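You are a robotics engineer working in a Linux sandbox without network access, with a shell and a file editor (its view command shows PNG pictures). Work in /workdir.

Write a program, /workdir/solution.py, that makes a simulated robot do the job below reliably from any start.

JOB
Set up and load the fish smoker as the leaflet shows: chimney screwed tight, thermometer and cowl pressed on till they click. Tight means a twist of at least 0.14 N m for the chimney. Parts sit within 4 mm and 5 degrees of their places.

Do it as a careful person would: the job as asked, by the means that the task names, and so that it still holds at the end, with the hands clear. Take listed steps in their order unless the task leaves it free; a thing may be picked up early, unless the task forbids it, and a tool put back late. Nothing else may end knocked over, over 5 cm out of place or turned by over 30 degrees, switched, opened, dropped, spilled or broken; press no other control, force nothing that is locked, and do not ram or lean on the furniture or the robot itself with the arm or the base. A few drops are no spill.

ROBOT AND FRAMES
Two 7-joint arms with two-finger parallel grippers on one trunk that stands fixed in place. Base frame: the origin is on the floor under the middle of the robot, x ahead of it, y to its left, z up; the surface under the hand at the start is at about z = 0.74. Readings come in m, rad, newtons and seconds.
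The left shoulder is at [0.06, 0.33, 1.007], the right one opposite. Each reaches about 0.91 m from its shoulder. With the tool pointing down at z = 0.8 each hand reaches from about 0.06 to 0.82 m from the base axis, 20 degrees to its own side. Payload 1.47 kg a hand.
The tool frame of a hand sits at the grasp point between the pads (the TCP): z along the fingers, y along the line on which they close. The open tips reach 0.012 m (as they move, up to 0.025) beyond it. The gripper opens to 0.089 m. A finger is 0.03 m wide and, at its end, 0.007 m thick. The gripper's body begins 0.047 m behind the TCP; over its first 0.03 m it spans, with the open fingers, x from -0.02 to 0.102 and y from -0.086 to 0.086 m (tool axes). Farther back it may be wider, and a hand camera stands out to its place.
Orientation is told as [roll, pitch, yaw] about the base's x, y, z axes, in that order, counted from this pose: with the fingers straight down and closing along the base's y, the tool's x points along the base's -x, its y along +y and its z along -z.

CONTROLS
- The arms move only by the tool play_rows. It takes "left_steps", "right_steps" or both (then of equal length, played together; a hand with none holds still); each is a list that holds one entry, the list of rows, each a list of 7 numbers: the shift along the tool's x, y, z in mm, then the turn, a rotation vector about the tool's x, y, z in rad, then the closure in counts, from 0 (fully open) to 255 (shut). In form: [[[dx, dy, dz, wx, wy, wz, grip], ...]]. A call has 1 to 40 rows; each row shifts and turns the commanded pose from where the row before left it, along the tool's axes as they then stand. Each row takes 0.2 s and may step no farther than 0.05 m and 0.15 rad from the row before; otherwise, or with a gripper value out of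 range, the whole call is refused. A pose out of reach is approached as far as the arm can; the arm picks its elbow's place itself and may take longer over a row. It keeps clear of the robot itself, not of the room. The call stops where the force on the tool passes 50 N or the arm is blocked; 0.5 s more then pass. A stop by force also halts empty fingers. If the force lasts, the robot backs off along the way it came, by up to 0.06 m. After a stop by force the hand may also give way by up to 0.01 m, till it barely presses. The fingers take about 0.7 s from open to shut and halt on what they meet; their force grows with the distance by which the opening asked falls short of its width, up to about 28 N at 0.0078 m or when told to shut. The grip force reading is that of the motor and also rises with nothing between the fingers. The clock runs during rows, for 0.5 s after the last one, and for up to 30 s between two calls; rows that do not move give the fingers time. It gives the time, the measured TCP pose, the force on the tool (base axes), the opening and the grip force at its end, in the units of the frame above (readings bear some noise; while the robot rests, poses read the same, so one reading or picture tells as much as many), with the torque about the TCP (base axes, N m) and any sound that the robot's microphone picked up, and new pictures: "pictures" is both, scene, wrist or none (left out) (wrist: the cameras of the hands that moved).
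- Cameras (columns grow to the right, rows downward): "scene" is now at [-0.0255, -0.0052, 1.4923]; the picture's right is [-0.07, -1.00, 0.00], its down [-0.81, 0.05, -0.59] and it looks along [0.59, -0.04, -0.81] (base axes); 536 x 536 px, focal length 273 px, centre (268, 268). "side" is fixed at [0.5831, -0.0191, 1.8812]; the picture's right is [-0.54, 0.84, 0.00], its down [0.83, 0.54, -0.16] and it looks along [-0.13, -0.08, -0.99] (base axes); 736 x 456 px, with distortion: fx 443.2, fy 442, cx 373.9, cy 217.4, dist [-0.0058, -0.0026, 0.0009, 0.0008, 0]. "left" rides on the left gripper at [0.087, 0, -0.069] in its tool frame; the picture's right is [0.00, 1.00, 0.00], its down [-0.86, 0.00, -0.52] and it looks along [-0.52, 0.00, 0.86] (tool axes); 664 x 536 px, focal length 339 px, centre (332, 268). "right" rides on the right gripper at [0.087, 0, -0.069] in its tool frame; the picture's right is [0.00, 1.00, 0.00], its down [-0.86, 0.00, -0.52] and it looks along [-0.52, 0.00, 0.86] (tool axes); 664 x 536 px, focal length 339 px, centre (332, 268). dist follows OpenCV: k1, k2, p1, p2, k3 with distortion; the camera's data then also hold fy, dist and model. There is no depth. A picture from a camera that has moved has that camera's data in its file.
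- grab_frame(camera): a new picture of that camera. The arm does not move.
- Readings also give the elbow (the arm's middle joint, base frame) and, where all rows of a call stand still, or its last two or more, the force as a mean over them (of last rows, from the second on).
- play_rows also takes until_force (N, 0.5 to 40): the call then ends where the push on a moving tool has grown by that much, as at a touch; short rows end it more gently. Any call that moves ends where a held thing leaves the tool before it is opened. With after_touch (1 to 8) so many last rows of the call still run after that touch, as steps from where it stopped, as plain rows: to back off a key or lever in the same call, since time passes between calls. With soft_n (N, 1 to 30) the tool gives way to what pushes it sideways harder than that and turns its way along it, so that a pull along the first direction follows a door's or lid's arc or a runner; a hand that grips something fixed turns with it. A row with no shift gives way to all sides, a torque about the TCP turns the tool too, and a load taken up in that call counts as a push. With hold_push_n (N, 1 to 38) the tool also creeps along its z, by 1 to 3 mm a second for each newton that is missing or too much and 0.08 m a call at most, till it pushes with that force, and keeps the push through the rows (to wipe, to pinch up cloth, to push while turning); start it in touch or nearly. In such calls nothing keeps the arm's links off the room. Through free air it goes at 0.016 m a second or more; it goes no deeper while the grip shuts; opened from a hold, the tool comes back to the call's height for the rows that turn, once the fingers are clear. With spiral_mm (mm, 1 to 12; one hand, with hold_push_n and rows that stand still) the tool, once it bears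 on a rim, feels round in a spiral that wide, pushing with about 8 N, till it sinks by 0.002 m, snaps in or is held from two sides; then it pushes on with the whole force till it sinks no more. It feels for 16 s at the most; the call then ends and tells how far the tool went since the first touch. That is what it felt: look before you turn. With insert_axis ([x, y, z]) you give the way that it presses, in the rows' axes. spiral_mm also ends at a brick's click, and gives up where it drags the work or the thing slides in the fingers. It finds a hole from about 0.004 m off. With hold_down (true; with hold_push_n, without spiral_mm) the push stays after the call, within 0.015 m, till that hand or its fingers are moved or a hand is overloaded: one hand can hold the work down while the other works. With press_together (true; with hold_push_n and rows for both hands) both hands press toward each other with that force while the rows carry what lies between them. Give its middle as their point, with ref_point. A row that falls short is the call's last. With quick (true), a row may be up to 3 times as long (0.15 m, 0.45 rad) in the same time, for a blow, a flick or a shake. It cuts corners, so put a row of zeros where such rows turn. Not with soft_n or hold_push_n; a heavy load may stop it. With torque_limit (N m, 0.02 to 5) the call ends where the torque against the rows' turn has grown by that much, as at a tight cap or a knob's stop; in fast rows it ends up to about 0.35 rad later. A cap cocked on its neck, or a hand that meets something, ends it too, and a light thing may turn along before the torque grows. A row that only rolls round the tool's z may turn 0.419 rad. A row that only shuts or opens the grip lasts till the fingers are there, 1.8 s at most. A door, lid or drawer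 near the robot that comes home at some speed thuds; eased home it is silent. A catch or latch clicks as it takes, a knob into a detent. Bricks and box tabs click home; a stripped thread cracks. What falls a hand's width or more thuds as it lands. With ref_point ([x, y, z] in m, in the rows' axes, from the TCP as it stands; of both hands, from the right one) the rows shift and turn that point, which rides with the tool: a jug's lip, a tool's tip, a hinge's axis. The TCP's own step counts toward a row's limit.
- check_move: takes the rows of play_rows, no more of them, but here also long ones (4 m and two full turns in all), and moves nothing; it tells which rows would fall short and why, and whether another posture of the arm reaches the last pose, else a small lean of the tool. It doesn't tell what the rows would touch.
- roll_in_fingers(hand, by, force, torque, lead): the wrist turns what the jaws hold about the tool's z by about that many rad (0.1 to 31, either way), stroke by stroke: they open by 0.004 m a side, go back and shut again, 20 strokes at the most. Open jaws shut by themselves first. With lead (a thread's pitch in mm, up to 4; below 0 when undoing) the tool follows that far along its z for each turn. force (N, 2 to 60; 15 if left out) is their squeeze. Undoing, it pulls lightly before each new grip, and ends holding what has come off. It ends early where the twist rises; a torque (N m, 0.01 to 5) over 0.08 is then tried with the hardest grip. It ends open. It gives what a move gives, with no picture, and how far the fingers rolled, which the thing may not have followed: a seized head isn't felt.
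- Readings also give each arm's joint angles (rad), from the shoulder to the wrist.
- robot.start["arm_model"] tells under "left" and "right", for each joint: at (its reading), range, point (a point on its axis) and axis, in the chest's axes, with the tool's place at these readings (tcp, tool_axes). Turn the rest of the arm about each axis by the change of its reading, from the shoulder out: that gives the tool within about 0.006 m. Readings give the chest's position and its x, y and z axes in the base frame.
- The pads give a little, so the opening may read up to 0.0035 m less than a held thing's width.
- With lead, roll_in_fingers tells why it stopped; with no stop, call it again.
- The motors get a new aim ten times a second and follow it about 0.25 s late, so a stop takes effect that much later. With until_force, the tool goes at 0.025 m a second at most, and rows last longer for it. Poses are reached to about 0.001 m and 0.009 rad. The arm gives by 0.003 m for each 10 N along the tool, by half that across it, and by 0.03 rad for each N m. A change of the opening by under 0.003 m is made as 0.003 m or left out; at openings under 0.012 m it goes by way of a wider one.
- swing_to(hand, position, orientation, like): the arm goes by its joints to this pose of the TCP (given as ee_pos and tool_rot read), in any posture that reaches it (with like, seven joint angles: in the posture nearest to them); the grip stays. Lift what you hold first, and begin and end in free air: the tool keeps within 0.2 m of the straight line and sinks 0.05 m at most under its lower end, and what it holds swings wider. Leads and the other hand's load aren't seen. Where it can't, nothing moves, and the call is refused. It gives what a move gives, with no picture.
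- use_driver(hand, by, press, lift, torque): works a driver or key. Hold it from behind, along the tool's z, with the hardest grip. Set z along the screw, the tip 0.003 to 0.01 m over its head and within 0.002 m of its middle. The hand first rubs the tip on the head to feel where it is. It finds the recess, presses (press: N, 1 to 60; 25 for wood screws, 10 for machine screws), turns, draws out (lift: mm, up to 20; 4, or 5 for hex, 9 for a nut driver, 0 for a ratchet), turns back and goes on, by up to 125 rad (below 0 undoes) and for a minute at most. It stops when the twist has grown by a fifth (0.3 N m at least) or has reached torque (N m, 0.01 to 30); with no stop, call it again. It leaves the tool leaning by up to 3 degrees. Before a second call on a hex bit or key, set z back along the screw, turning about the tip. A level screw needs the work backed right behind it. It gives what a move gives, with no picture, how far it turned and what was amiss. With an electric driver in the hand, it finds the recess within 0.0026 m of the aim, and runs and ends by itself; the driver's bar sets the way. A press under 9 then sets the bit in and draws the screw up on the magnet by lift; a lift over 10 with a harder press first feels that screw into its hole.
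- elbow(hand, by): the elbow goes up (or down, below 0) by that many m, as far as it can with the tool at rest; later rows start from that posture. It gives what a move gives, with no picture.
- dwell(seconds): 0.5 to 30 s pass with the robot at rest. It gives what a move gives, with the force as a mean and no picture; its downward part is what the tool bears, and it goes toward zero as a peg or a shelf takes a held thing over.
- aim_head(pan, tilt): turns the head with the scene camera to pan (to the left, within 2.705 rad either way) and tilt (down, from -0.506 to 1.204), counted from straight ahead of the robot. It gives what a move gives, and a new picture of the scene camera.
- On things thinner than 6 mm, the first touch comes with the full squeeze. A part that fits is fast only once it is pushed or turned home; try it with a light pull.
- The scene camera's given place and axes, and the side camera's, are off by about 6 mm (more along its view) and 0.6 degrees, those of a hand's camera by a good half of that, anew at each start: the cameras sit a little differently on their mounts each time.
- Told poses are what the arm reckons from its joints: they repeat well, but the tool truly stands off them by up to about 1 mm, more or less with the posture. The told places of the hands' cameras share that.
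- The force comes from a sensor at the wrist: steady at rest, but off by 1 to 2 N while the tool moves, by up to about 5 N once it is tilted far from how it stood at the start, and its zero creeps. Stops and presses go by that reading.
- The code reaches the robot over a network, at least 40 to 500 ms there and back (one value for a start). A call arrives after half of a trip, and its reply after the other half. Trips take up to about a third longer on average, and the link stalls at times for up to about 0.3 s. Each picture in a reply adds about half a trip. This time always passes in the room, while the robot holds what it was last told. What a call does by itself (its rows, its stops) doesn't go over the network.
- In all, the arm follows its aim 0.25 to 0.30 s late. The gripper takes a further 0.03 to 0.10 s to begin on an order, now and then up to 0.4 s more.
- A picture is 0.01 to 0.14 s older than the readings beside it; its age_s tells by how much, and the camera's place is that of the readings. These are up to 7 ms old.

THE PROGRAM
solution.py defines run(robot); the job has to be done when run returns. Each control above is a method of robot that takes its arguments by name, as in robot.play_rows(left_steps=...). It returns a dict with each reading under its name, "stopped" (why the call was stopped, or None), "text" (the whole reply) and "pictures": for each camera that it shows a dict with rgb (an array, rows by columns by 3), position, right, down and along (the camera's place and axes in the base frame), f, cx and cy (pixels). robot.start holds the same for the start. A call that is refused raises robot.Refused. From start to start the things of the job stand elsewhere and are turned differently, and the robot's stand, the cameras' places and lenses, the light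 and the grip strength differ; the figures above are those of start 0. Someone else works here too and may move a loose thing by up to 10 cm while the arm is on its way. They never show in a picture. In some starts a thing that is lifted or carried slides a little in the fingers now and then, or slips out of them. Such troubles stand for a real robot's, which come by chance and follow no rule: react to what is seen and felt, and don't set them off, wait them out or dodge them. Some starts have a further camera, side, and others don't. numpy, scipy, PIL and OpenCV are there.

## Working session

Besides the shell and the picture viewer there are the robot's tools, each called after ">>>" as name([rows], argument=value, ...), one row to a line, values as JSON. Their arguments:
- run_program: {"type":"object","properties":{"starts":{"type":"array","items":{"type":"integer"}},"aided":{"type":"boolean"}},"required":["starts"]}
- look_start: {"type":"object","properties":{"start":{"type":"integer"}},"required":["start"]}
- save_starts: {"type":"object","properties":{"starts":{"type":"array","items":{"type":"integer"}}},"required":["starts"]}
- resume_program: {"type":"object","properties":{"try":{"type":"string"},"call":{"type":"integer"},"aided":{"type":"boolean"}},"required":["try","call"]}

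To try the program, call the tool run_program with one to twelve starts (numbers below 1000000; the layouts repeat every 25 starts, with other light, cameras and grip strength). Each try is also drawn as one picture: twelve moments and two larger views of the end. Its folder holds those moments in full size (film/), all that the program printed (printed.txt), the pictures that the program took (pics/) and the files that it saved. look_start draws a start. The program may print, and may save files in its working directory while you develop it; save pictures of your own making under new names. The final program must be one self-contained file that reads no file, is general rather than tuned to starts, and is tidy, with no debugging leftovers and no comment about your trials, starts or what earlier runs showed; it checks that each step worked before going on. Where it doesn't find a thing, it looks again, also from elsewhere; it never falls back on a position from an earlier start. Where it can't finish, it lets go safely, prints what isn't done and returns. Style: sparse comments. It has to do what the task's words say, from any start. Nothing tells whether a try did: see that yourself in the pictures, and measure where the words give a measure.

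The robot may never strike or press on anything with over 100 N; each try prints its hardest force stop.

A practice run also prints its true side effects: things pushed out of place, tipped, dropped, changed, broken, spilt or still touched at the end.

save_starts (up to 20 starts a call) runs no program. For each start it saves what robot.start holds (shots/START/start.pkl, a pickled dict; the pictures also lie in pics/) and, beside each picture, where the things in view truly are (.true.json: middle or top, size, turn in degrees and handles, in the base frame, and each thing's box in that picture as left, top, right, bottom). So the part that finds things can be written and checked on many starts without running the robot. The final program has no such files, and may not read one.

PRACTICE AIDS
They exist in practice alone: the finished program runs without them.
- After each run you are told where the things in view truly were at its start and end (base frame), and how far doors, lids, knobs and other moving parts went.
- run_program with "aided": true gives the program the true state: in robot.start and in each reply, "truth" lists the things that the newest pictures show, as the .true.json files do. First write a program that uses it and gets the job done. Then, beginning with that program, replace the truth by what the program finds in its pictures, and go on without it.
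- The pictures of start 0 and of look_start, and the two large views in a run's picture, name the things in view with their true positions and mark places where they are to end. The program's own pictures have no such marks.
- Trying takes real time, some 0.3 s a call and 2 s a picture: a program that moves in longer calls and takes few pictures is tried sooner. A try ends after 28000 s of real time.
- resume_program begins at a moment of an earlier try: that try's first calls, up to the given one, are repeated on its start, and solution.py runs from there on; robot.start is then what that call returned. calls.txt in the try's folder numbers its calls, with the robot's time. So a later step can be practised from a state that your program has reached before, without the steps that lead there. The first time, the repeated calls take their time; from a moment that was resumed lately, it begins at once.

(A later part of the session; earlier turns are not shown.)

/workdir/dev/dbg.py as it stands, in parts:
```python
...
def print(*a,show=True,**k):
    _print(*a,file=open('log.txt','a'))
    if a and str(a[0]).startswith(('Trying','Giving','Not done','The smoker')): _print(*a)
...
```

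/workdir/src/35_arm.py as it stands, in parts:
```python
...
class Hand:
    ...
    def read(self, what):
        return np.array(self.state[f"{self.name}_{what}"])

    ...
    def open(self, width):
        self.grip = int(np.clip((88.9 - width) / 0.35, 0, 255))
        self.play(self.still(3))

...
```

View /tmp/m.png

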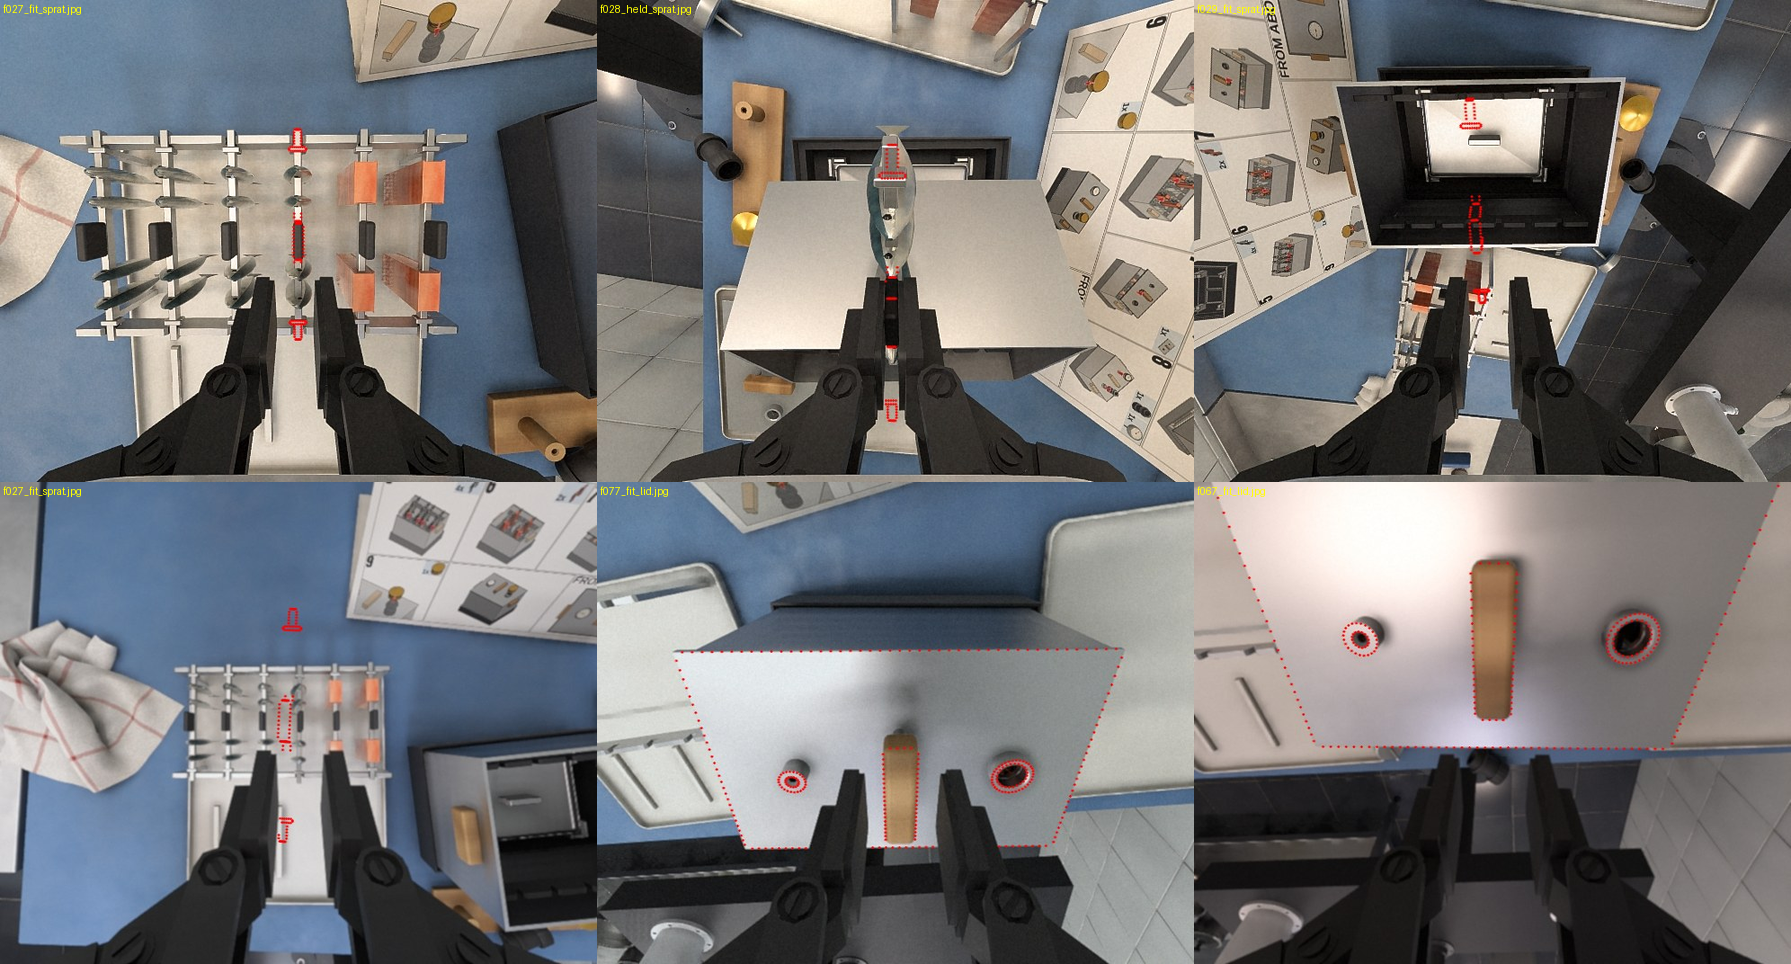

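```bash
cd /workdir; R=runs/024_start; awk '/^--- 117 /,/^--- 119/' ${R}51/texts.txt | grep -v "left_\|chest" | cut -c1-400; ls ${R}51/film; sed -n '115,124p' ${R}51/calls.txt; grep -c "" ${R}51/texts.txt;  cat ${R}*/texts.txt | grep -v -E "^(---|time|left|right|chest|head|stopped in row .*changed by as much)" | sed -E 's/[-0-9.]+/N/g' | cut -c1-200 | sort | uniq -c | sort -rn | head -20
```

```text
--- 117 play_rows {'pictures': 'none'}
time: 255.3
right_ee_pos: [0.6769, 0.0815, 0.9947]
right_tool_rot: [-0.017, 0.27, 3.065]
right_force: [0.1, 0.2, -0.9]
right_wrist_torque: [-0.03, 0.01, -0.01]
right_opening: 0.0061
right_grasp_force: 27.8
right_joint angles: [0.59, 1.082, 0.264, 0.377, -0.407, 1.485, 0.757]
right_elbow: [0.287, -0.1622, 1.0999]
right hand out of reach, approached as far as the arm can: row 4 (row 4: the arm is stretched; short by 0.012 m and 0.0 rad)
right joints allow a turn about the tool's z of: [2.443, -3.84]
head pan, tilt: [-0.269, 1.005]
--- 118 play_rows {'pictures': 'none'}
time: 259.3
right_ee_pos: [0.6476, -0.2136, 1.0478]
right_tool_rot: [0.003, 0.267, -1.4]
right_force: [-0.9, 1.8, 1.0]
right_mean force: [-0.8, 1.88, 1.58]
right_wrist_torque: [0.03, 0.07, 0.0]
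right_opening: 0.0061
right_grasp_force: 27.2
right_joint angles: [-0.389, 0.536, 0.714, 1.234, -0.077, 1.461, -1.487]
right_elbow: [0.2431, -0.3679, 1.239]
right joints allow a turn about the tool's z of: [4.712, -1.92]
head pan, tilt: [-0.269, 1.005]
--- 120 play_rows {'pictures': 'none'}
time: 261.6
right_ee_pos: [0.6478, -0.2133, 1.0478]
right_tool_rot: [0.005, 0.263, -1.4]
right_force: [-0.4, 1.2, 0.2]
right_mean force: [-0.46, 1.42, 0.09]
right_wrist_torque: [-0.05, 0.0, 0.0]
right_opening: 0.0061
right_grasp_force: 27.6
right_joint angles: [-0.387, 0.536, 0.714, 1.236, -0.079, 1.459, -1.485]
right_elbow: [0.2431, -0.3679, 1.239]
right joints allow a turn about the tool's z of: [4.712, -1.92]
head pan, tilt: [-0.269, 1.005]
--- 121 play_rows {'pictures': 'none', 'until_force': 6}
time: 263.3
right_ee_pos: [0.6475, -0.2124, 1.0466]
right_tool_rot: [0.007, 0.265, -1.398]
right_force: [0.5, 1.8, 0.8]
right_wrist_torque: [-0.02, -0.04, 0.01]
right_opening: 0.0061
right_grasp_force: 27.3
right_joint angles: [-0.389, 0.532, 0.714, 1.244, -0.075, 1.45, -1.487]
right_elbow: [0.2421, -0.368, 1.2389]
right joints allow a turn about the tool's z of: [4.712, -1.92]
head pan, tilt: [-0.269, 1.005]
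stopped in row 3 (right hand): the force on the tool changed by as much as was asked; the commanded pose now lies on the row's line, as far along as the tool got
--- 122 play_rows {'pictures': 'none'}
time: 265.0
right_ee_pos: [0.6472, -0.2131, 1.0462]
right_tool_rot: [0.003, 0.258, -1.4]
right_force: [0.1, 0.7, 0.3]
right_mean force: [-0.06, 0.9, 0.37]
right_wrist_torque: [-0.11, 0.02, 0.01]
right_opening: 0.0147
right_grasp_force: 0.0
right_joint angles: [-0.384, 0.534, 0.71, 1.239, -0.082, 1.457, -1.484]
right_elbow: [0.2431, -0.367, 1.239]
right joints allow a turn about the tool's z of: [4.712, -1.92]
head pan, tilt: [-0.269, 1.005]
--- 123 play_rows {'pictures': 'none'}
time: 266.9
right_ee_pos: [0.6489, -0.2242, 1.0866]
right_tool_rot: [0.003, 0.258, -1.4]
right_force: [-0.1, 0.6, 0.0]
right_mean force: [-0.22, 0.6, 0.33]
right_wrist_torque: [-0.09, -0.02, 0.0]
right_opening: 0.0147
right_grasp_force: 0.1
right_joint angles: [-0.349, 0.564, 0.7, 1.065, -0.096, 1.597, -1.482]
right_elbow: [0.251, -0.364, 1.2328]
right joints allow a turn about the tool's z of: [4.712, -1.745]
head pan, tilt: [-0.269, 1.005]
--- 124 play_rows {'pictures': 'none'}
time: 271.4
right_ee_pos: [0.3005, -0.44, 1.0784]
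right_tool_rot: [0.0, 0.002, -3.138]
right_force: [0.2, 0.8, -0.1]
right_mean force: [-0.25, 0.51, 0.0]
right_wrist_torque: [-0.12, 0.02, -0.01]
right_opening: 0.0147
right_grasp_force: 0.1
right_joint angles: [-0.93, -0.789, 0.316, 2.334, 0.223, 1.571, -0.707]
right_elbow: [-0.0299, -0.182, 1.2489]
right joints allow a turn about the tool's z of: [5.061, -4.363]
head pan, tilt: [-0.269, 1.005]
--- 125 play_rows {'pictures': 'none'}
time: 273.0
right_ee_pos: [0.3005, -0.44, 1.0784]
right_tool_rot: [0.0, 0.002, -3.138]
right_force: [0.0, 0.9, -0.1]
right_mean force: [0.14, 0.68, -0.04]
right_wrist_torque: [-0.13, 0.01, 0.0]
right_opening: 0.0147
right_grasp_force: 0.1
right_joint angles: [-0.93, -0.789, 0.316, 2.334, 0.223, 1.571, -0.707]
right_elbow: [-0.0299, -0.182, 1.2489]
left joints allow a turn about the tool's z of: [4.363, -5.061]
head pan, tilt: [-0.269, 1.005]
--- 126 play_rows {'pictures': 'none'}
time: 276.4
right_ee_pos: [0.3005, -0.4401, 1.0784]
right_tool_rot: [0.0, 0.002, -3.138]
right_force: [0.1, 0.7, 0.0]
right_mean force: [0.09, 0.59, 0.01]
right_wrist_torque: [-0.1, 0.01, -0.01]
right_opening: 0.0147
right_grasp_force: 0.1
right_joint angles: [-0.93, -0.787, 0.316, 2.332, 0.223, 1.569, -0.707]
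right_elbow: [-0.0299, -0.182, 1.2489]
left joints allow a turn about the tool's z of: [3.84, -3.665]
head pan, tilt: [-0.269, 1.005]
--- 128 play_rows {'pictures': 'none'}
time: 280.3
right_ee_pos: [0.3006, -0.44, 1.0784]
right_tool_rot: [0.0, 0.002, -3.138]
right_force: [0.0, 0.4, 0.0]
right_mean force: [0.0, 0.65, 0.01]
right_wrist_torque: [-0.07, 0.0, 0.0]
right_opening: 0.0147
right_grasp_force: 0.1
right_joint angles: [-0.93, -0.787, 0.316, 2.332, 0.223, 1.569, -0.707]
right_elbow: [-0.0299, -0.182, 1.2489]
left joints allow a turn about the tool's z of: [3.84, -2.269]
head pan, tilt: [-0.269, 1.005]
--- 130 play_rows {'pictures': 'none'}
time: 283.4
right_ee_pos: [0.3005, -0.44, 1.0784]
right_tool_rot: [0.0, 0.002, -3.138]
right_force: [0.2, 0.5, 0.1]
right_mean force: [-0.03, 0.54, 0.0]
right_wrist_torque: [-0.08, 0.01, -0.01]
right_opening: 0.0147
right_grasp_force: 0.0
right_joint angles: [-0.93, -0.789, 0.314, 2.334, 0.223, 1.569, -0.707]
right_elbow: [-0.0299, -0.182, 1.2489]
left joints allow a turn about the tool's z of: [4.014, -3.142]
head pan, tilt: [-0.269, 1.005]
--- 132 play_rows {'pictures': 'none'}
time: 288.5
right_ee_pos: [0.3006, -0.4399, 1.0785]
right_tool_rot: [0.0, 0.002, -3.138]
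right_force: [0.1, 0.6, -0.1]
right_mean force: [0.02, 0.57, 0.04]
right_wrist_torque: [-0.1, 0.01, -0.01]
right_opening: 0.0147
right_grasp_force: 0.0
right_joint angles: [-0.948, -0.792, 0.325, 2.332, 0.232, 1.573, -0.717]
right_elbow: [-0.0281, -0.1789, 1.248]
left joints allow a turn about the tool's z of: [4.363, -5.061]
head pan, tilt: [-0.269, 1.005]
--- 133 play_rows {'pictures': 'none'}
time: 290.7
right_ee_pos: [0.3006, -0.4399, 1.0784]
right_tool_rot: [0.0, 0.002, -3.138]
right_force: [0.2, 0.5, 0.2]
right_mean force: [0.05, 0.56, 0.02]
right_wrist_torque: [-0.08, 0.03, -0.01]
right_opening: 0.0888
right_grasp_force: 0.0
right_joint angles: [-0.948, -0.792, 0.325, 2.332, 0.23, 1.573, -0.717]
right_elbow: [-0.0281, -0.1789, 1.248]
right joints allow a turn about the tool's z of: [5.061, -4.363]
head pan, tilt: [-0.269, 1.005]
--- 134 play_rows {'pictures': 'none'}
time: 293.8
right_ee_pos: [0.4995, -0.451, 1.1501]
right_tool_rot: [-0.003, 0.525, 3.133]
right_force: [0.3, 0.0, -0.3]
right_mean force: [0.61, -0.13, -0.03]
right_wrist_torque: [0.01, 0.01, -0.01]
right_opening: 0.0888
right_grasp_force: 0.1
right_joint angles: [-0.932, -0.503, 0.447, 2.119, 0.52, 1.047, -0.641]
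right_elbow: [0.0191, -0.2359, 1.287]
right joints allow a turn about the tool's z of: [4.014, -2.618]
head pan, tilt: [-0.269, 1.005]
--- 136 play_rows {'pictures': 'none'}
time: 298.1
right_ee_pos: [0.4987, -0.1706, 1.1503]
right_tool_rot: [-0.002, 0.525, -3.136]
right_force: [0.4, -0.3, 0.1]
right_mean force: [0.36, -0.03, -0.08]
right_wrist_torque: [0.04, 0.05, 0.01]
right_opening: 0.0888
right_grasp_force: 0.1
right_joint angles: [-0.826, -0.763, 0.86, 2.068, 0.611, 1.101, -0.113]
right_elbow: [-0.031, -0.172, 1.242]
right joints allow a turn about the tool's z of: [3.491, -3.491]
head pan, tilt: [-0.269, 1.005]
--- 138 play_rows {'pictures': 'none'}
time: 301.4
right_ee_pos: [0.4304, -0.1693, 1.05]
right_tool_rot: [0.0, 0.44, 3.142]
right_force: [0.3, 0.1, -0.2]
right_mean force: [0.19, -0.07, -0.19]
right_wrist_torque: [-0.01, 0.02, -0.01]
right_opening: 0.0888
right_grasp_force: 0.1
right_joint angles: [-0.637, -0.949, 0.848, 2.41, 0.712, 1.059, -0.126]
right_elbow: [-0.092, -0.1688, 1.206]
right joints allow a turn about the tool's z of: [3.491, -4.363]
head pan, tilt: [-0.269, 1.005]
--- 140 play_rows {'pictures': 'none'}
time: 314.1
right_ee_pos: [0.2994, -0.4402, 1.0812]
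right_tool_rot: [-0.001, -0.007, 3.14]
right_force: [0.2, 0.6, 0.1]
right_mean force: [-0.18, 0.25, 0.23]
right_wrist_torque: [-0.09, 0.03, -0.01]
right_opening: 0.0888
right_grasp_force: 0.0
right_joint angles: [-0.792, -0.754, 0.23, 2.321, 0.154, 1.567, -0.623]
right_elbow: [-0.0461, -0.205, 1.2559]
right joints allow a turn about the tool's z of: [5.061, -4.363]
head pan, tilt: [-0.269, 1.005]
--- 141 play_rows {'pictures': 'none'}
time: 316.3
right_ee_pos: [0.2994, -0.4401, 1.0812]
right_tool_rot: [-0.001, -0.007, 3.14]
right_force: [0.2, 0.8, 0.0]
right_mean force: [0.14, 0.73, 0.03]
right_wrist_torque: [-0.12, 0.03, 0.0]
right_opening: 0.0164
right_grasp_force: 0.1
right_joint angles: [-0.792, -0.754, 0.23, 2.321, 0.155, 1.567, -0.623]
right_elbow: [-0.0459, -0.2049, 1.2551]
right joints allow a turn about the tool's z of: [5.061, -4.363]
head pan, tilt: [-0.269, 1.005]
--- 142 play_rows {'pictures': 'none'}
time: 320.3
right_ee_pos: [0.6074, -0.2153, 1.1259]
right_tool_rot: [-0.007, -0.002, 1.742]
right_force: [-0.1, 0.5, 0.0]
right_mean force: [0.41, 0.41, 0.42]
right_wrist_torque: [-0.08, -0.02, -0.01]
right_opening: 0.0164
right_grasp_force: 0.0
right_joint angles: [-0.471, 0.52, 1.075, 1.126, -0.459, 1.724, 1.862]
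right_elbow: [0.2299, -0.3649, 1.249]
right joints allow a turn about the tool's z of: [1.222, -5.236]
head pan, tilt: [-0.269, 1.005]
--- 144 play_rows {'pictures': 'none'}
time: 323.1
right_ee_pos: [0.6462, -0.2078, 1.1116]
right_tool_rot: [-0.007, -0.002, 1.742]
right_force: [0.1, 0.5, -0.1]
right_mean force: [0.37, 0.46, 0.24]
right_wrist_torque: [-0.08, 0.01, 0.0]
right_opening: 0.0164
right_grasp_force: 0.0
right_joint angles: [-0.267, 0.677, 0.974, 0.881, -0.562, 1.791, 1.848]
right_elbow: [0.2709, -0.342, 1.2171]
right joints allow a turn about the tool's z of: [1.222, -5.061]
head pan, tilt: [-0.269, 1.005]
--- 146 play_rows {'pictures': 'none'}
time: 327.9
right_ee_pos: [0.2989, -0.4397, 1.0794]
right_tool_rot: [-0.002, 0.002, 3.138]
right_force: [0.3, 0.8, 0.2]
right_mean force: [-0.29, 0.33, -0.09]
right_wrist_torque: [-0.13, 0.04, 0.0]
right_opening: 0.0164
right_grasp_force: 0.2
right_joint angles: [-2.133, 1.236, 2.489, 2.26, -0.665, 1.948, 0.485]
right_elbow: [-0.0531, -0.5701, 1.143]
right joints allow a turn about the tool's z of: [3.142, -4.189]
head pan, tilt: [-0.269, 1.005]
--- 147 swing_to {'hand': 'right', 'position': [0.3, -0.44, 1.08], 'like': [-0.4300959478549768, -0.7309856361006638, 0.0, 2.333557617049014, 0.00013365147524203874, 1.5390750727487665, -0.4301815702764], 'orientation': [0.0, 0.0, 3.141592653589793]}
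time: 331.9
right_ee_pos: [0.2999, -0.4398, 1.0799]
right_tool_rot: [0.0, 0.0, -3.14]
right_force: [-0.1, 0.5, -0.1]
right_wrist_torque: [-0.07, 0.0, 0.0]
right_opening: 0.0164
right_grasp_force: 0.0
right_joint angles: [-0.407, -0.733, -0.014, 2.335, -0.009, 1.539, -0.419]
right_elbow: [-0.0851, -0.2681, 1.2598]
head pan, tilt: [-0.269, 1.005]
--- 148 play_rows {'pictures': 'none'}
time: 333.5
right_ee_pos: [0.3, -0.4402, 1.0802]
right_tool_rot: [0.002, -0.002, -3.14]
right_force: [0.0, 0.7, 0.2]
right_mean force: [0.04, 0.63, 0.12]
right_wrist_torque: [-0.1, 0.01, 0.0]
right_opening: 0.0164
right_grasp_force: 0.0
right_joint angles: [-0.408, -0.731, -0.012, 2.334, -0.01, 1.541, -0.419]
right_elbow: [-0.0839, -0.2682, 1.2601]
left joints allow a turn about the tool's z of: [4.363, -5.061]
head pan, tilt: [-0.269, 1.005]
--- 149 play_rows {'pictures': 'none'}
time: 336.8
right_ee_pos: [0.2999, -0.4403, 1.0802]
right_tool_rot: [0.002, -0.002, -3.142]
right_force: [0.1, 0.4, 0.3]
right_mean force: [0.19, 0.46, 0.19]
right_wrist_torque: [-0.06, 0.01, 0.0]
right_opening: 0.0164
right_grasp_force: 0.0
right_joint angles: [-0.408, -0.731, -0.014, 2.334, -0.01, 1.541, -0.419]
right_elbow: [-0.0839, -0.2682, 1.2601]
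left joints allow a turn about the tool's z of: [3.84, -3.665]
head pan, tilt: [-0.269, 1.005]
--- 151 play_rows {'pictures': 'none'}
time: 340.8
right_ee_pos: [0.3, -0.4401, 1.0801]
right_tool_rot: [0.002, -0.002, -3.14]
right_force: [0.1, 0.4, -0.1]
right_mean force: [0.2, 0.5, 0.07]
right_wrist_torque: [-0.07, 0.02, 0.0]
right_opening: 0.0164
right_grasp_force: 0.1
right_joint angles: [-0.408, -0.731, -0.014, 2.334, -0.01, 1.541, -0.419]
right_elbow: [-0.0839, -0.2682, 1.2601]
left joints allow a turn about the tool's z of: [3.84, -2.269]
head pan, tilt: [-0.269, 1.005]
--- 153 play_rows {'pictures': 'none'}
time: 343.9
right_ee_pos: [0.2999, -0.4401, 1.0801]
right_tool_rot: [0.002, -0.002, -3.142]
right_force: [0.1, 0.4, 0.2]
right_mean force: [0.24, 0.4, 0.1]
right_wrist_torque: [-0.06, 0.02, -0.01]
right_opening: 0.0164
right_grasp_force: 0.1
right_joint angles: [-0.408, -0.731, -0.014, 2.334, -0.01, 1.541, -0.419]
right_elbow: [-0.0839, -0.2682, 1.2601]
left joints allow a turn about the tool's z of: [4.014, -3.142]
head pan, tilt: [-0.269, 1.005]
--- 155 play_rows {'pictures': 'none'}
time: 348.9
right_ee_pos: [0.2999, -0.4401, 1.0801]
right_tool_rot: [0.002, -0.002, -3.14]
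right_force: [0.1, 0.2, -0.1]
right_mean force: [0.13, 0.45, 0.01]
right_wrist_torque: [-0.04, 0.02, 0.0]
right_opening: 0.0164
right_grasp_force: 0.0
right_joint angles: [-0.408, -0.731, -0.014, 2.334, -0.01, 1.541, -0.419]
right_elbow: [-0.0839, -0.2682, 1.2601]
left joints allow a turn about the tool's z of: [4.363, -5.061]
head pan, tilt: [-0.269, 1.005]
--- 156 swing_to {'hand': 'left', 'position': [0.3, 0.44, 1.08], 'like': [-0.4294223066702412, -0.7319097705044283, 0.0, 2.3341136420688087, -7.456113330094455e-05, 1.5393868305049383, -0.429208695518545], 'orientation': [0.0, 0.0, 3.141592653589793]}
time: 350.6
right_ee_pos: [0.2999, -0.4402, 1.0801]
right_tool_rot: [0.002, -0.002, -3.142]
right_force: [0.1, 0.6, 0.0]
right_wrist_torque: [-0.08, 0.01, 0.0]
right_opening: 0.0164
right_grasp_force: 0.0
right_joint angles: [-0.408, -0.731, -0.014, 2.334, -0.01, 1.541, -0.419]
right_elbow: [-0.0839, -0.2682, 1.2601]
head pan, tilt: [-0.269, 1.005]
--- 157 play_rows {'pictures': 'none'}
time: 352.8
right_ee_pos: [0.3, -0.4402, 1.0802]
right_tool_rot: [0.002, -0.002, -3.142]
right_force: [0.0, 0.3, 0.1]
right_mean force: [0.06, 0.39, 0.15]
right_wrist_torque: [-0.05, 0.0, 0.0]
right_opening: 0.0884
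right_grasp_force: 0.1
right_joint angles: [-0.408, -0.731, -0.014, 2.332, -0.01, 1.541, -0.419]
right_elbow: [-0.0839, -0.2682, 1.2601]
right joints allow a turn about the tool's z of: [5.061, -4.363]
head pan, tilt: [-0.269, 1.005]
--- 158 play_rows {'pictures': 'none'}
time: 356.0
right_ee_pos: [0.4997, -0.4494, 1.1503]
right_tool_rot: [0.002, 0.524, 3.141]
right_force: [0.4, -0.4, -0.1]
right_mean force: [0.83, -0.51, 0.17]
right_wrist_torque: [0.05, 0.05, 0.02]
right_opening: 0.0884
right_grasp_force: 0.0
right_joint angles: [-0.311, -0.443, -0.019, 2.138, 0.188, 0.956, -0.4]
right_elbow: [-0.015, -0.307, 1.2941]
right joints allow a turn about the tool's z of: [4.014, -3.491]
< truncated lines 386-461 >
...ght_joint angles: [-0.038, 0.555, 0.442, 0.904, -0.227, 1.716, 1.705]
right_elbow: [0.255, -0.3149, 1.2307]
right joints allow a turn about the tool's z of: [1.396, -4.887]
head pan, tilt: [-0.269, 1.005]
--- 170 play_rows {'pictures': 'none'}
time: 389.2
right_ee_pos: [0.2992, -0.438, 1.0792]
right_tool_rot: [0.004, -0.001, 3.136]
right_force: [0.4, 0.2, 0.0]
right_mean force: [-0.11, 0.0, 0.0]
right_wrist_torque: [-0.03, 0.07, 0.0]
right_opening: 0.016
right_grasp_force: 0.0
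right_joint angles: [-0.365, -0.74, -0.035, 2.339, -0.028, 1.541, -0.386]
right_elbow: [-0.089, -0.275, 1.259]
right joints allow a turn about the tool's z of: [5.061, -4.363]
head pan, tilt: [-0.269, 1.005]
--- 171 play_rows {'pictures': 'none'}
time: 390.7
right_ee_pos: [0.2993, -0.438, 1.0792]
right_tool_rot: [0.004, -0.001, 3.136]
right_force: [0.3, 0.2, -0.1]
right_mean force: [0.32, 0.26, 0.01]
right_wrist_torque: [-0.04, 0.05, 0.0]
right_opening: 0.016
right_grasp_force: 0.0
right_joint angles: [-0.365, -0.738, -0.035, 2.339, -0.028, 1.541, -0.386]
right_elbow: [-0.089, -0.275, 1.259]
left joints allow a turn about the tool's z of: [4.363, -5.061]
head pan, tilt: [-0.269, 1.005]
--- 172 play_rows {'pictures': 'none'}
time: 394.1
right_ee_pos: [0.2993, -0.438, 1.0792]
right_tool_rot: [0.004, -0.001, 3.136]
right_force: [0.2, 0.2, 0.1]
right_mean force: [0.27, 0.25, 0.02]
right_wrist_torque: [-0.04, 0.04, 0.0]
right_opening: 0.016
right_grasp_force: 0.0
right_joint angles: [-0.365, -0.738, -0.035, 2.339, -0.028, 1.541, -0.386]
right_elbow: [-0.089, -0.275, 1.259]
left joints allow a turn about the tool's z of: [3.84, -3.665]
head pan, tilt: [-0.269, 1.005]
--- 174 play_rows {'pictures': 'none'}
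time: 398.1
right_ee_pos: [0.2993, -0.438, 1.0792]
right_tool_rot: [0.004, -0.001, 3.136]
right_force: [0.2, 0.4, 0.1]
right_mean force: [0.23, 0.32, 0.09]
right_wrist_torque: [-0.06, 0.04, 0.01]
right_opening: 0.016
right_grasp_force: 0.1
right_joint angles: [-0.365, -0.738, -0.037, 2.339, -0.028, 1.541, -0.386]
right_elbow: [-0.089, -0.275, 1.259]
left joints allow a turn about the tool's z of: [3.84, -3.142]
head pan, tilt: [-0.269, 1.005]
--- 176 play_rows {'pictures': 'none'}
time: 401.2
right_ee_pos: [0.2992, -0.438, 1.0792]
right_tool_rot: [0.004, -0.001, 3.136]
right_force: [0.4, 0.4, 0.2]
right_mean force: [0.36, 0.37, 0.14]
right_wrist_torque: [-0.05, 0.05, 0.0]
right_opening: 0.016
right_grasp_force: 0.0
right_joint angles: [-0.365, -0.738, -0.035, 2.34, -0.028, 1.541, -0.386]
right_elbow: [-0.089, -0.275, 1.259]
left joints allow a turn about the tool's z of: [4.014, -3.142]
head pan, tilt: [-0.269, 1.005]
--- 178 play_rows {'pictures': 'none'}
time: 406.2
right_ee_pos: [0.2993, -0.438, 1.0792]
right_tool_rot: [0.004, -0.001, 3.136]
right_force: [0.3, 0.4, 0.0]
right_mean force: [0.26, 0.31, 0.02]
right_wrist_torque: [-0.07, 0.04, 0.0]
right_opening: 0.016
right_grasp_force: 0.0
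right_joint angles: [-0.365, -0.738, -0.035, 2.339, -0.028, 1.541, -0.386]
right_elbow: [-0.089, -0.275, 1.259]
left joints allow a turn about the tool's z of: [4.363, -5.061]
head pan, tilt: [-0.269, 1.005]
--- 179 play_rows {'pictures': 'none'}
time: 408.3
right_ee_pos: [0.2993, -0.438, 1.0792]
right_tool_rot: [0.004, -0.001, 3.136]
right_force: [0.2, 0.6, -0.1]
right_mean force: [0.25, 0.33, 0.05]
right_wrist_torque: [-0.09, 0.04, 0.01]
right_opening: 0.0888
right_grasp_force: 0.1
right_joint angles: [-0.365, -0.738, -0.035, 2.339, -0.028, 1.541, -0.386]
right_elbow: [-0.089, -0.275, 1.259]
right joints allow a turn about the tool's z of: [5.061, -4.363]
head pan, tilt: [-0.269, 1.005]
--- 180 play_rows {'pictures': 'none'}
time: 411.5
right_ee_pos: [0.4997, -0.4509, 1.1508]
right_tool_rot: [-0.003, 0.524, 3.14]
right_force: [0.7, -0.4, -0.1]
right_mean force: [0.93, -0.4, 0.13]
right_wrist_torque: [0.04, 0.09, 0.03]
right_opening: 0.0888
right_grasp_force: 0.0
right_joint angles: [-0.264, -0.443, -0.061, 2.136, 0.169, 0.956, -0.387]
right_elbow: [-0.0161, -0.3131, 1.2938]
right joints allow a turn about the tool's z of: [4.014, -3.491]
head pan, tilt: [-0.269, 1.005]
--- 182 play_rows {'pictures': 'none'}
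time: 415.7
right_ee_pos: [0.4995, -0.1695, 1.1502]
right_tool_rot: [-0.003, 0.524, 3.14]
right_force: [0.5, -0.3, -0.2]
right_mean force: [0.56, -0.2, -0.03]
right_wrist_torque: [0.03, 0.05, 0.02]
right_opening: 0.0888
right_grasp_force: 0.0
right_joint angles: [-0.216, -0.466, 0.513, 2.096, 0.091, 0.953, 0.274]
right_elbow: [-0.0229, -0.285, 1.2892]
right joints allow a turn about the tool's z of: [3.491, -3.665]
head pan, tilt: [-0.269, 1.005]
--- 184 play_rows {'pictures': 'none'}
time: 418.9
right_ee_pos: [0.4302, -0.1707, 1.0498]
right_tool_rot: [0.005, 0.438, -3.141]
right_force: [0.4, -0.2, 0.2]
right_mean force: [0.41, -0.22, -0.18]
right_wrist_torque: [0.03, 0.08, 0.01]
right_opening: 0.0888
right_grasp_force: 0.0
right_joint angles: [-0.126, -0.653, 0.52, 2.454, 0.199, 0.864, 0.269]
right_elbow: [-0.078, -0.286, 1.2672]
right joints allow a turn about the tool's z of: [3.491, -4.363]
head pan, tilt: [-0.269, 1.005]
--- 186 play_rows {'pictures': 'none'}
time: 430.1
right_ee_pos: [0.4302, -0.1707, 1.0498]
right_tool_rot: [0.005, 0.438, -3.141]
right_force: [0.6, -0.2, 0.0]
right_mean force: [0.59, -0.23, 0.03]
right_wrist_torque: [0.03, 0.08, 0.01]
right_opening: 0.0168
right_grasp_force: 0.0
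right_joint angles: [-0.126, -0.653, 0.52, 2.454, 0.199, 0.864, 0.269]
right_elbow: [-0.077, -0.2861, 1.267]
right joints allow a turn about the tool's z of: [3.491, -4.363]
head pan, tilt: [-0.269, 1.005]
--- 187 play_rows {'pictures': 'none'}
time: 434.0
right_ee_pos: [0.6067, -0.2143, 1.1256]
right_tool_rot: [-0.007, -0.002, 1.745]
right_force: [0.3, 0.2, 0.0]
right_mean force: [0.34, 0.07, 0.17]
right_wrist_torque: [-0.04, 0.04, 0.0]
right_opening: 0.0168
right_grasp_force: 0.0
right_joint angles: [-0.346, 0.433, 0.819, 1.14, -0.312, 1.684, 1.782]
right_elbow: [0.2191, -0.3468, 1.2581]
right joints allow a turn about the tool's z of: [1.396, -5.061]
head pan, tilt: [-0.269, 1.005]
--- 189 play_rows {'pictures': 'none'}
time: 436.7
right_ee_pos: [0.6468, -0.2076, 1.1114]
right_tool_rot: [-0.005, -0.005, 1.745]
right_force: [0.0, 0.4, 0.0]
right_mean force: [0.35, 0.24, 0.11]
right_wrist_torque: [-0.07, 0.0, 0.0]
right_opening: 0.0168
right_grasp_force: 0.0
right_joint angles: [-0.182, 0.621, 0.756, 0.881, -0.415, 1.758, 1.785]
right_elbow: [0.2651, -0.3311, 1.223]
right joints allow a turn about the tool's z of: [1.396, -5.061]
head pan, tilt: [-0.269, 1.005]
--- 191 play_rows {'pictures': 'none'}
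time: 441.5
right_ee_pos: [0.2992, -0.439, 1.0792]
right_tool_rot: [-0.004, -0.002, 3.14]
right_force: [0.2, 0.3, 0.2]
right_mean force: [-0.33, 0.04, -0.11]
right_wrist_torque: [-0.04, 0.03, 0.01]
right_opening: 0.0168
right_grasp_force: 0.1
right_joint angles: [-0.677, -0.747, 0.159, 2.335, 0.11, 1.552, -0.56]
right_elbow: [-0.0599, -0.2231, 1.2569]
right joints allow a turn about the tool's z of: [5.061, -4.363]
head pan, tilt: [-0.269, 1.005]
--- 192 play_rows {'pictures': 'none'}
time: 443.2
right_ee_pos: [0.2994, -0.439, 1.0792]
right_tool_rot: [-0.004, -0.003, 3.14]
right_force: [0.1, 0.2, 0.1]
right_mean force: [0.17, 0.3, 0.07]
right_wrist_torque: [-0.04, 0.01, 0.0]
right_opening: 0.0168
right_grasp_force: 0.0
right_joint angles: [-0.677, -0.747, 0.161, 2.335, 0.11, 1.55, -0.56]
right_elbow: [-0.0599, -0.2231, 1.2569]
left joints allow a turn about the tool's z of: [4.363, -5.061]
head pan, tilt: [-0.269, 1.005]
--- 193 play_rows {'pictures': 'none'}
time: 446.5
right_ee_pos: [0.2994, -0.439, 1.0792]
right_tool_rot: [-0.004, -0.003, 3.14]
right_force: [0.3, 0.2, 0.0]
right_mean force: [0.17, 0.39, 0.01]
right_wrist_torque: [-0.04, 0.04, 0.0]
right_opening: 0.0168
right_grasp_force: 0.1
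right_joint angles: [-0.677, -0.747, 0.159, 2.335, 0.11, 1.55, -0.56]
right_elbow: [-0.0599, -0.2231, 1.2569]
left joints allow a turn about the tool's z of: [3.84, -3.665]
head pan, tilt: [-0.269, 1.005]
--- 195 play_rows {'pictures': 'none'}
time: 450.4
right_ee_pos: [0.2994, -0.439, 1.0792]
right_tool_rot: [-0.004, -0.003, 3.138]
right_force: [0.2, 0.4, 0.1]
right_mean force: [0.14, 0.41, 0.05]
right_wrist_torque: [-0.06, 0.04, 0.01]
right_opening: 0.0168
right_grasp_force: 0.1
right_joint angles: [-0.677, -0.747, 0.159, 2.335, 0.108, 1.55, -0.56]
right_elbow: [-0.0599, -0.2231, 1.2569]
left joints allow a turn about the tool's z of: [3.84, -3.142]
head pan, tilt: [-0.269, 1.005]
--- 197 play_rows {'pictures': 'none'}
time: 453.6
right_ee_pos: [0.2993, -0.439, 1.0792]
right_tool_rot: [-0.004, -0.003, 3.14]
right_force: [0.2, 0.4, 0.1]
right_mean force: [0.06, 0.41, 0.04]
right_wrist_torque: [-0.07, 0.02, 0.01]
right_opening: 0.0168
right_grasp_force: 0.0
right_joint angles: [-0.677, -0.747, 0.159, 2.335, 0.108, 1.55, -0.56]
right_elbow: [-0.0599, -0.2231, 1.2569]
left joints allow a turn about the tool's z of: [4.014, -3.142]
head pan, tilt: [-0.269, 1.005]
--- 199 play_rows {'pictures': 'none'}
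time: 458.5
right_ee_pos: [0.2993, -0.439, 1.0792]
right_tool_rot: [-0.004, -0.003, 3.138]
right_force: [0.3, 0.2, 0.2]
right_mean force: [0.22, 0.3, 0.17]
right_wrist_torque: [-0.04, 0.05, 0.0]
right_opening: 0.0168
right_grasp_force: 0.0
right_joint angles: [-0.677, -0.747, 0.159, 2.335, 0.108, 1.55, -0.559]
right_elbow: [-0.0599, -0.2231, 1.2569]
left joints allow a turn about the tool's z of: [4.363, -5.061]
head pan, tilt: [-0.269, 1.005]
--- 200 play_rows {'pictures': 'none'}
time: 460.7
right_ee_pos: [0.2993, -0.439, 1.0792]
right_tool_rot: [-0.004, -0.003, 3.138]
right_force: [0.3, 0.4, 0.3]
right_mean force: [0.23, 0.28, 0.19]
right_wrist_torque: [-0.06, 0.04, 0.0]
right_opening: 0.0888
right_grasp_force: 0.1
right_joint angles: [-0.677, -0.747, 0.159, 2.335, 0.108, 1.55, -0.559]
right_elbow: [-0.0599, -0.2231, 1.2569]
right joints allow a turn about the tool's z of: [5.061, -4.363]
head pan, tilt: [-0.269, 1.005]
--- 201 play_rows {'pictures': 'none'}
time: 463.8
right_ee_pos: [0.4994, -0.4495, 1.1512]
right_tool_rot: [0.004, 0.528, 3.142]
right_force: [0.5, -0.3, -0.1]
right_mean force: [0.99, -0.49, 0.08]
right_wrist_torque: [0.04, 0.06, 0.02]
right_opening: 0.0888
right_grasp_force: 0.1
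right_joint angles: [-0.611, -0.459, 0.213, 2.133, 0.346, 0.984, -0.515]
right_elbow: [-0.002, -0.2731, 1.2919]
right joints allow a turn about the tool's z of: [4.014, -3.491]
head pan, tilt: [-0.269, 1.005]
--- 203 play_rows {'pictures': 'none'}
time: 467.8
right_ee_pos: [0.4996, -0.1709, 1.1499]
right_tool_rot: [-0.007, 0.522, -3.142]
right_force: [0.8, -0.4, -0.1]
right_mean force: [0.58, -0.05, -0.06]
right_wrist_torque: [0.05, 0.1, 0.03]
right_opening: 0.0888
right_grasp_force: 0.0
right_joint angles: [-0.555, -0.588, 0.737, 2.086, 0.347, 0.998, 0.079]
right_elbow: [-0.032, -0.2321, 1.2721]
right joints allow a turn about the tool's z of: [3.491, -3.491]
head pan, tilt: [-0.269, 1.005]
--- 205 play_rows {'pictures': 'none'}
time: 471.1
right_ee_pos: [0.43, -0.1705, 1.0501]
right_tool_rot: [0.002, 0.436, -3.138]
right_force: [0.5, -0.3, 0.1]
right_mean force: [0.36, -0.26, -0.2]
right_wrist_torque: [0.04, 0.07, 0.02]
right_opening: 0.0888
right_grasp_force: 0.0
right_joint angles: [-0.398, -0.777, 0.717, 2.438, 0.461, 0.932, 0.061]
right_elbow: [-0.09, -0.2301, 1.2439]
right joints allow a turn about the tool's z of: [3.491, -4.363]
head pan, tilt: [-0.269, 1.005]
--- 207 play_rows {'pictures': 'none'}
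time: 483.9
right_ee_pos: [0.2987, -0.4393, 1.0804]
right_tool_rot: [0.004, -0.002, 3.138]
right_force: [0.2, 0.5, 0.0]
right_mean force: [-0.09, -0.07, 0.12]
right_wrist_torque: [-0.08, 0.03, -0.01]
right_opening: 0.0888
right_grasp_force: 0.1
right_joint angles: [-0.534, -0.74, 0.07, 2.335, 0.044, 1.545, -0.482]
right_elbow: [-0.075, -0.2459, 1.2591]
right joints allow a turn about the tool's z of: [5.061, -4.363]
head pan, tilt: [-0.269, 1.005]
--- 208 play_rows {'pictures': 'none'}
time: 486.0
right_ee_pos: [0.2987, -0.4392, 1.0803]
right_tool_rot: [0.004, -0.002, 3.138]
right_force: [0.3, 0.0, 0.3]
right_mean force: [0.29, 0.25, 0.06]
right_wrist_torque: [-0.01, 0.05, -0.01]
right_opening: 0.0164
right_grasp_force: 0.0
right_joint angles: [-0.534, -0.74, 0.07, 2.335, 0.044, 1.543, -0.48]
right_elbow: [-0.075, -0.2459, 1.2591]
right joints allow a turn about the tool's z of: [5.061, -4.363]
head pan, tilt: [-0.269, 1.005]
--- 209 play_rows {'pictures': 'none'}
time: 490.0
right_ee_pos: [0.6073, -0.2144, 1.1275]
right_tool_rot: [-0.01, -0.002, 1.742]
right_force: [0.4, 0.4, -0.1]
right_mean force: [0.61, 0.22, 0.23]
right_wrist_torque: [-0.06, 0.06, 0.0]
right_opening: 0.0164
right_grasp_force: 0.1
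right_joint angles: [-0.318, 0.421, 0.775, 1.136, -0.293, 1.681, 1.775]
right_elbow: [0.2182, -0.343, 1.259]
right joints allow a turn about the tool's z of: [1.396, -5.061]
head pan, tilt: [-0.269, 1.005]
--- 211 play_rows {'pictures': 'none'}
time: 492.7
right_ee_pos: [0.6459, -0.2079, 1.1114]
right_tool_rot: [-0.007, -0.003, 1.742]
right_force: [0.3, 0.0, 0.1]
right_mean force: [0.45, 0.15, 0.2]
right_wrist_torque: [0.0, 0.05, 0.0]
right_opening: 0.0164
right_grasp_force: 0.1
right_joint angles: [-0.173, 0.602, 0.721, 0.901, -0.389, 1.742, 1.78]
right_elbow: [0.262, -0.33, 1.2259]
right joints allow a turn about the tool's z of: [1.396, -5.061]
head pan, tilt: [-0.269, 1.005]
--- 213 play_rows {'pictures': 'none'}
time: 497.6
right_ee_pos: [0.3001, -0.44, 1.079]
right_tool_rot: [-0.003, -0.005, 3.14]
right_force: [0.3, 0.3, 0.0]
right_mean force: [-0.05, 0.08, 0.02]
right_wrist_torque: [-0.04, 0.05, 0.0]
right_opening: 0.0164
right_grasp_force: 0.0
right_joint angles: [-0.654, -0.738, 0.145, 2.332, 0.098, 1.548, -0.55]
right_elbow: [-0.0611, -0.227, 1.2589]
right joints allow a turn about the tool's z of: [5.061, -4.363]
head pan, tilt: [-0.269, 1.005]
00_0s.png
01_25s.png
02_64s.png
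03_82s.png
04_111s.png
05_140s.png
06_177s.png
07_224s.png
08_276s.png
09_332s.png
10_419s.png
11_498s.png
115 251.2 s play_rows
116 253.1 s play_rows
117 255.3 s play_rows
118 259.3 s play_rows
119 259.7 s grab_frame
120 261.6 s play_rows
121 263.3 s play_rows
122 265.0 s play_rows
123 266.9 s play_rows
124 271.4 s play_rows
3505
    358 stops so far: N
     51 hardest press of base, trunk or arm so far: N N
      4 heard: snap
      3 strokes: N
      3 stopped in row N (right hand): the held thing left the tool; the commanded pose is now the measured one
      3 fingers rolled: N
      2 the right forearm leant on something, up to N N
      2 stopped: the twist at the wrist rose to the torque asked for
      1 stopped in row N (right hand): the arm was blocked; the commanded pose is now the measured one
      1 stopped in row N (right hand): the arm was blocked (forearm on something outside); the commanded pose is now the measured one
      1 stopped in row N (left hand): the held thing left the tool; the commanded pose is now the measured one
```

```bash
cd /workdir; cat > dev/tx.py <<'E'
import sys,re,glob
# tx.py run start [from to] : compact call list ; tx.py run : notable lines
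def calls(d):
    for b in open(d+'/texts.txt').read().split('--- ')[1:]:
        L=b.strip().split('\n');yield int(L[0].split()[0]),L[0],{l.split(':')[0]:l.split(':',1)[1].strip() for l in L[1:] if ':' in l},L[1:]
odd=lambda L:[l for l in L if not re.match(r'time|left_|right_|chest|head pan|(left|right) joints allow|stops so far|hardest press|strokes|fingers rolled|heard: snap|stopped: the twist',l) and 'changed by as much' not in l]
r=int(sys.argv[1])
if len(sys.argv)==2:
    for d in sorted(glob.glob(f'/workdir/runs/{r:03d}_start*')):
        for n,h,v,L in calls(d):
            for l in odd(L): print(d[-8:],n,l[:150])
else:
    a,b=map(int,sys.argv[3:5]);prev={}
    for n,h,v,L in calls(f'/workdir/runs/{r:03d}_start{sys.argv[2]}'):
        if a<=n<=b:
            for s in('left','right'):
                if any(prev.get(s+k,'')[:5]!=v[s+k][:5] for k in('_opening',)) or prev.get(s+'_ee_pos') is None or max(abs(x-y) for x,y in zip(eval(prev[s+'_ee_pos']),eval(v[s+'_ee_pos'])))>0.0008:
                    print(n,h.split()[1][:5],s[0],*[v[s+k].replace(' ','') for k in('_ee_pos','_tool_rot','_force','_opening')],*([v[s+'_joint angles'].replace(' ',''),v[s+'_elbow']] if len(sys.argv)>5 else []),'T' if any('changed by' in l for l in L) else '',*[l[:90] for l in odd(L)])
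        prev=v
E
python dev/tx.py 24; python dev/tx.py 23; grep -h "hardest press" runs/024*/texts.txt | sort | uniq -c
```

```text
_start51 117 right hand out of reach, approached as far as the arm can: row 4 (row 4: the arm is stretched; short by 0.012 m and 0.0 rad)
_start52 207 right hand out of reach, approached as far as the arm can: row 5 (row 5: the arm is stretched; short by 0.019 m and 0.0 rad)
_start53 73 stopped in row 5 (right hand): the held thing left the tool; the commanded pose is now the measured one
_start53 190 right hand out of reach, approached as far as the arm can: row 5 (row 5: the arm is stretched; short by 0.012 m and 0.0 rad)
_start57 178 right hand out of reach, approached as far as the arm can: row 5 (row 5: the arm is stretched; short by 0.022 m and 0.0 rad)
_start57 266 right hand out of reach, approached as far as the arm can: row 4 (row 4: the arm is stretched; short by 0.012 m and 0.0 rad)
_start58 148 stopped in row 6 (left hand): the held thing left the tool; the commanded pose is now the measured one
_start63 48 the right forearm leant on something, up to 23 N
_start63 48 stopped in row 21 (right hand): the arm was blocked; the commanded pose is now the measured one
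_start63 334 left hand out of reach, approached as far as the arm can: row 2 (row 2: the arm would meet the other arm; short by 0.005 m and 0.0 rad)
_start63 335 left hand out of reach, approached as far as the arm can: row 1 (row 1: the arm would meet the other arm; short by 0.005 m and 0.0 rad)
_start63 343 left hand out of reach, approached as far as the arm can: row 1 (row 1: the arm would meet the other arm; short by 0.018 m and 0.0 rad)
_start66 73 stopped in row 8 (right hand): the held thing left the tool; the commanded pose is now the measured one
_start66 213 right hand out of reach, approached as far as the arm can: row 5 (row 5: the arm is stretched; short by 0.025 m and 0.0 rad)
_start66 235 right hand out of reach, approached as far as the arm can: row 4 (row 4: the arm is stretched; short by 0.027 m and 0.0 rad)
_start68 162 right hand out of reach, approached as far as the arm can: row 5 (row 5: the arm is stretched; short by 0.025 m and 0.0 rad)
_start68 184 right hand out of reach, approached as far as the arm can: row 4 (row 4: the arm is stretched; short by 0.025 m and 0.0 rad)
_start68 206 right hand out of reach, approached as far as the arm can: row 4 (row 4: the arm is stretched; short by 0.006 m and 0.0 rad)
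_start68 253 stopped in row 4 (right hand): the held thing left the tool; the commanded pose is now the measured one
_start74 444 the right forearm leant on something, up to 35 N
_start74 444 stopped in row 18 (right hand): the arm was blocked (forearm on something outside); the commanded pose is now the measured one
_start50 416 left hand out of reach, approached as far as the arm can: row 15 (row 15: the arm would meet the robot's body; short by 0.007 m and 0.122 rad)
     51 hardest press of base, trunk or arm so far: 31 N
```

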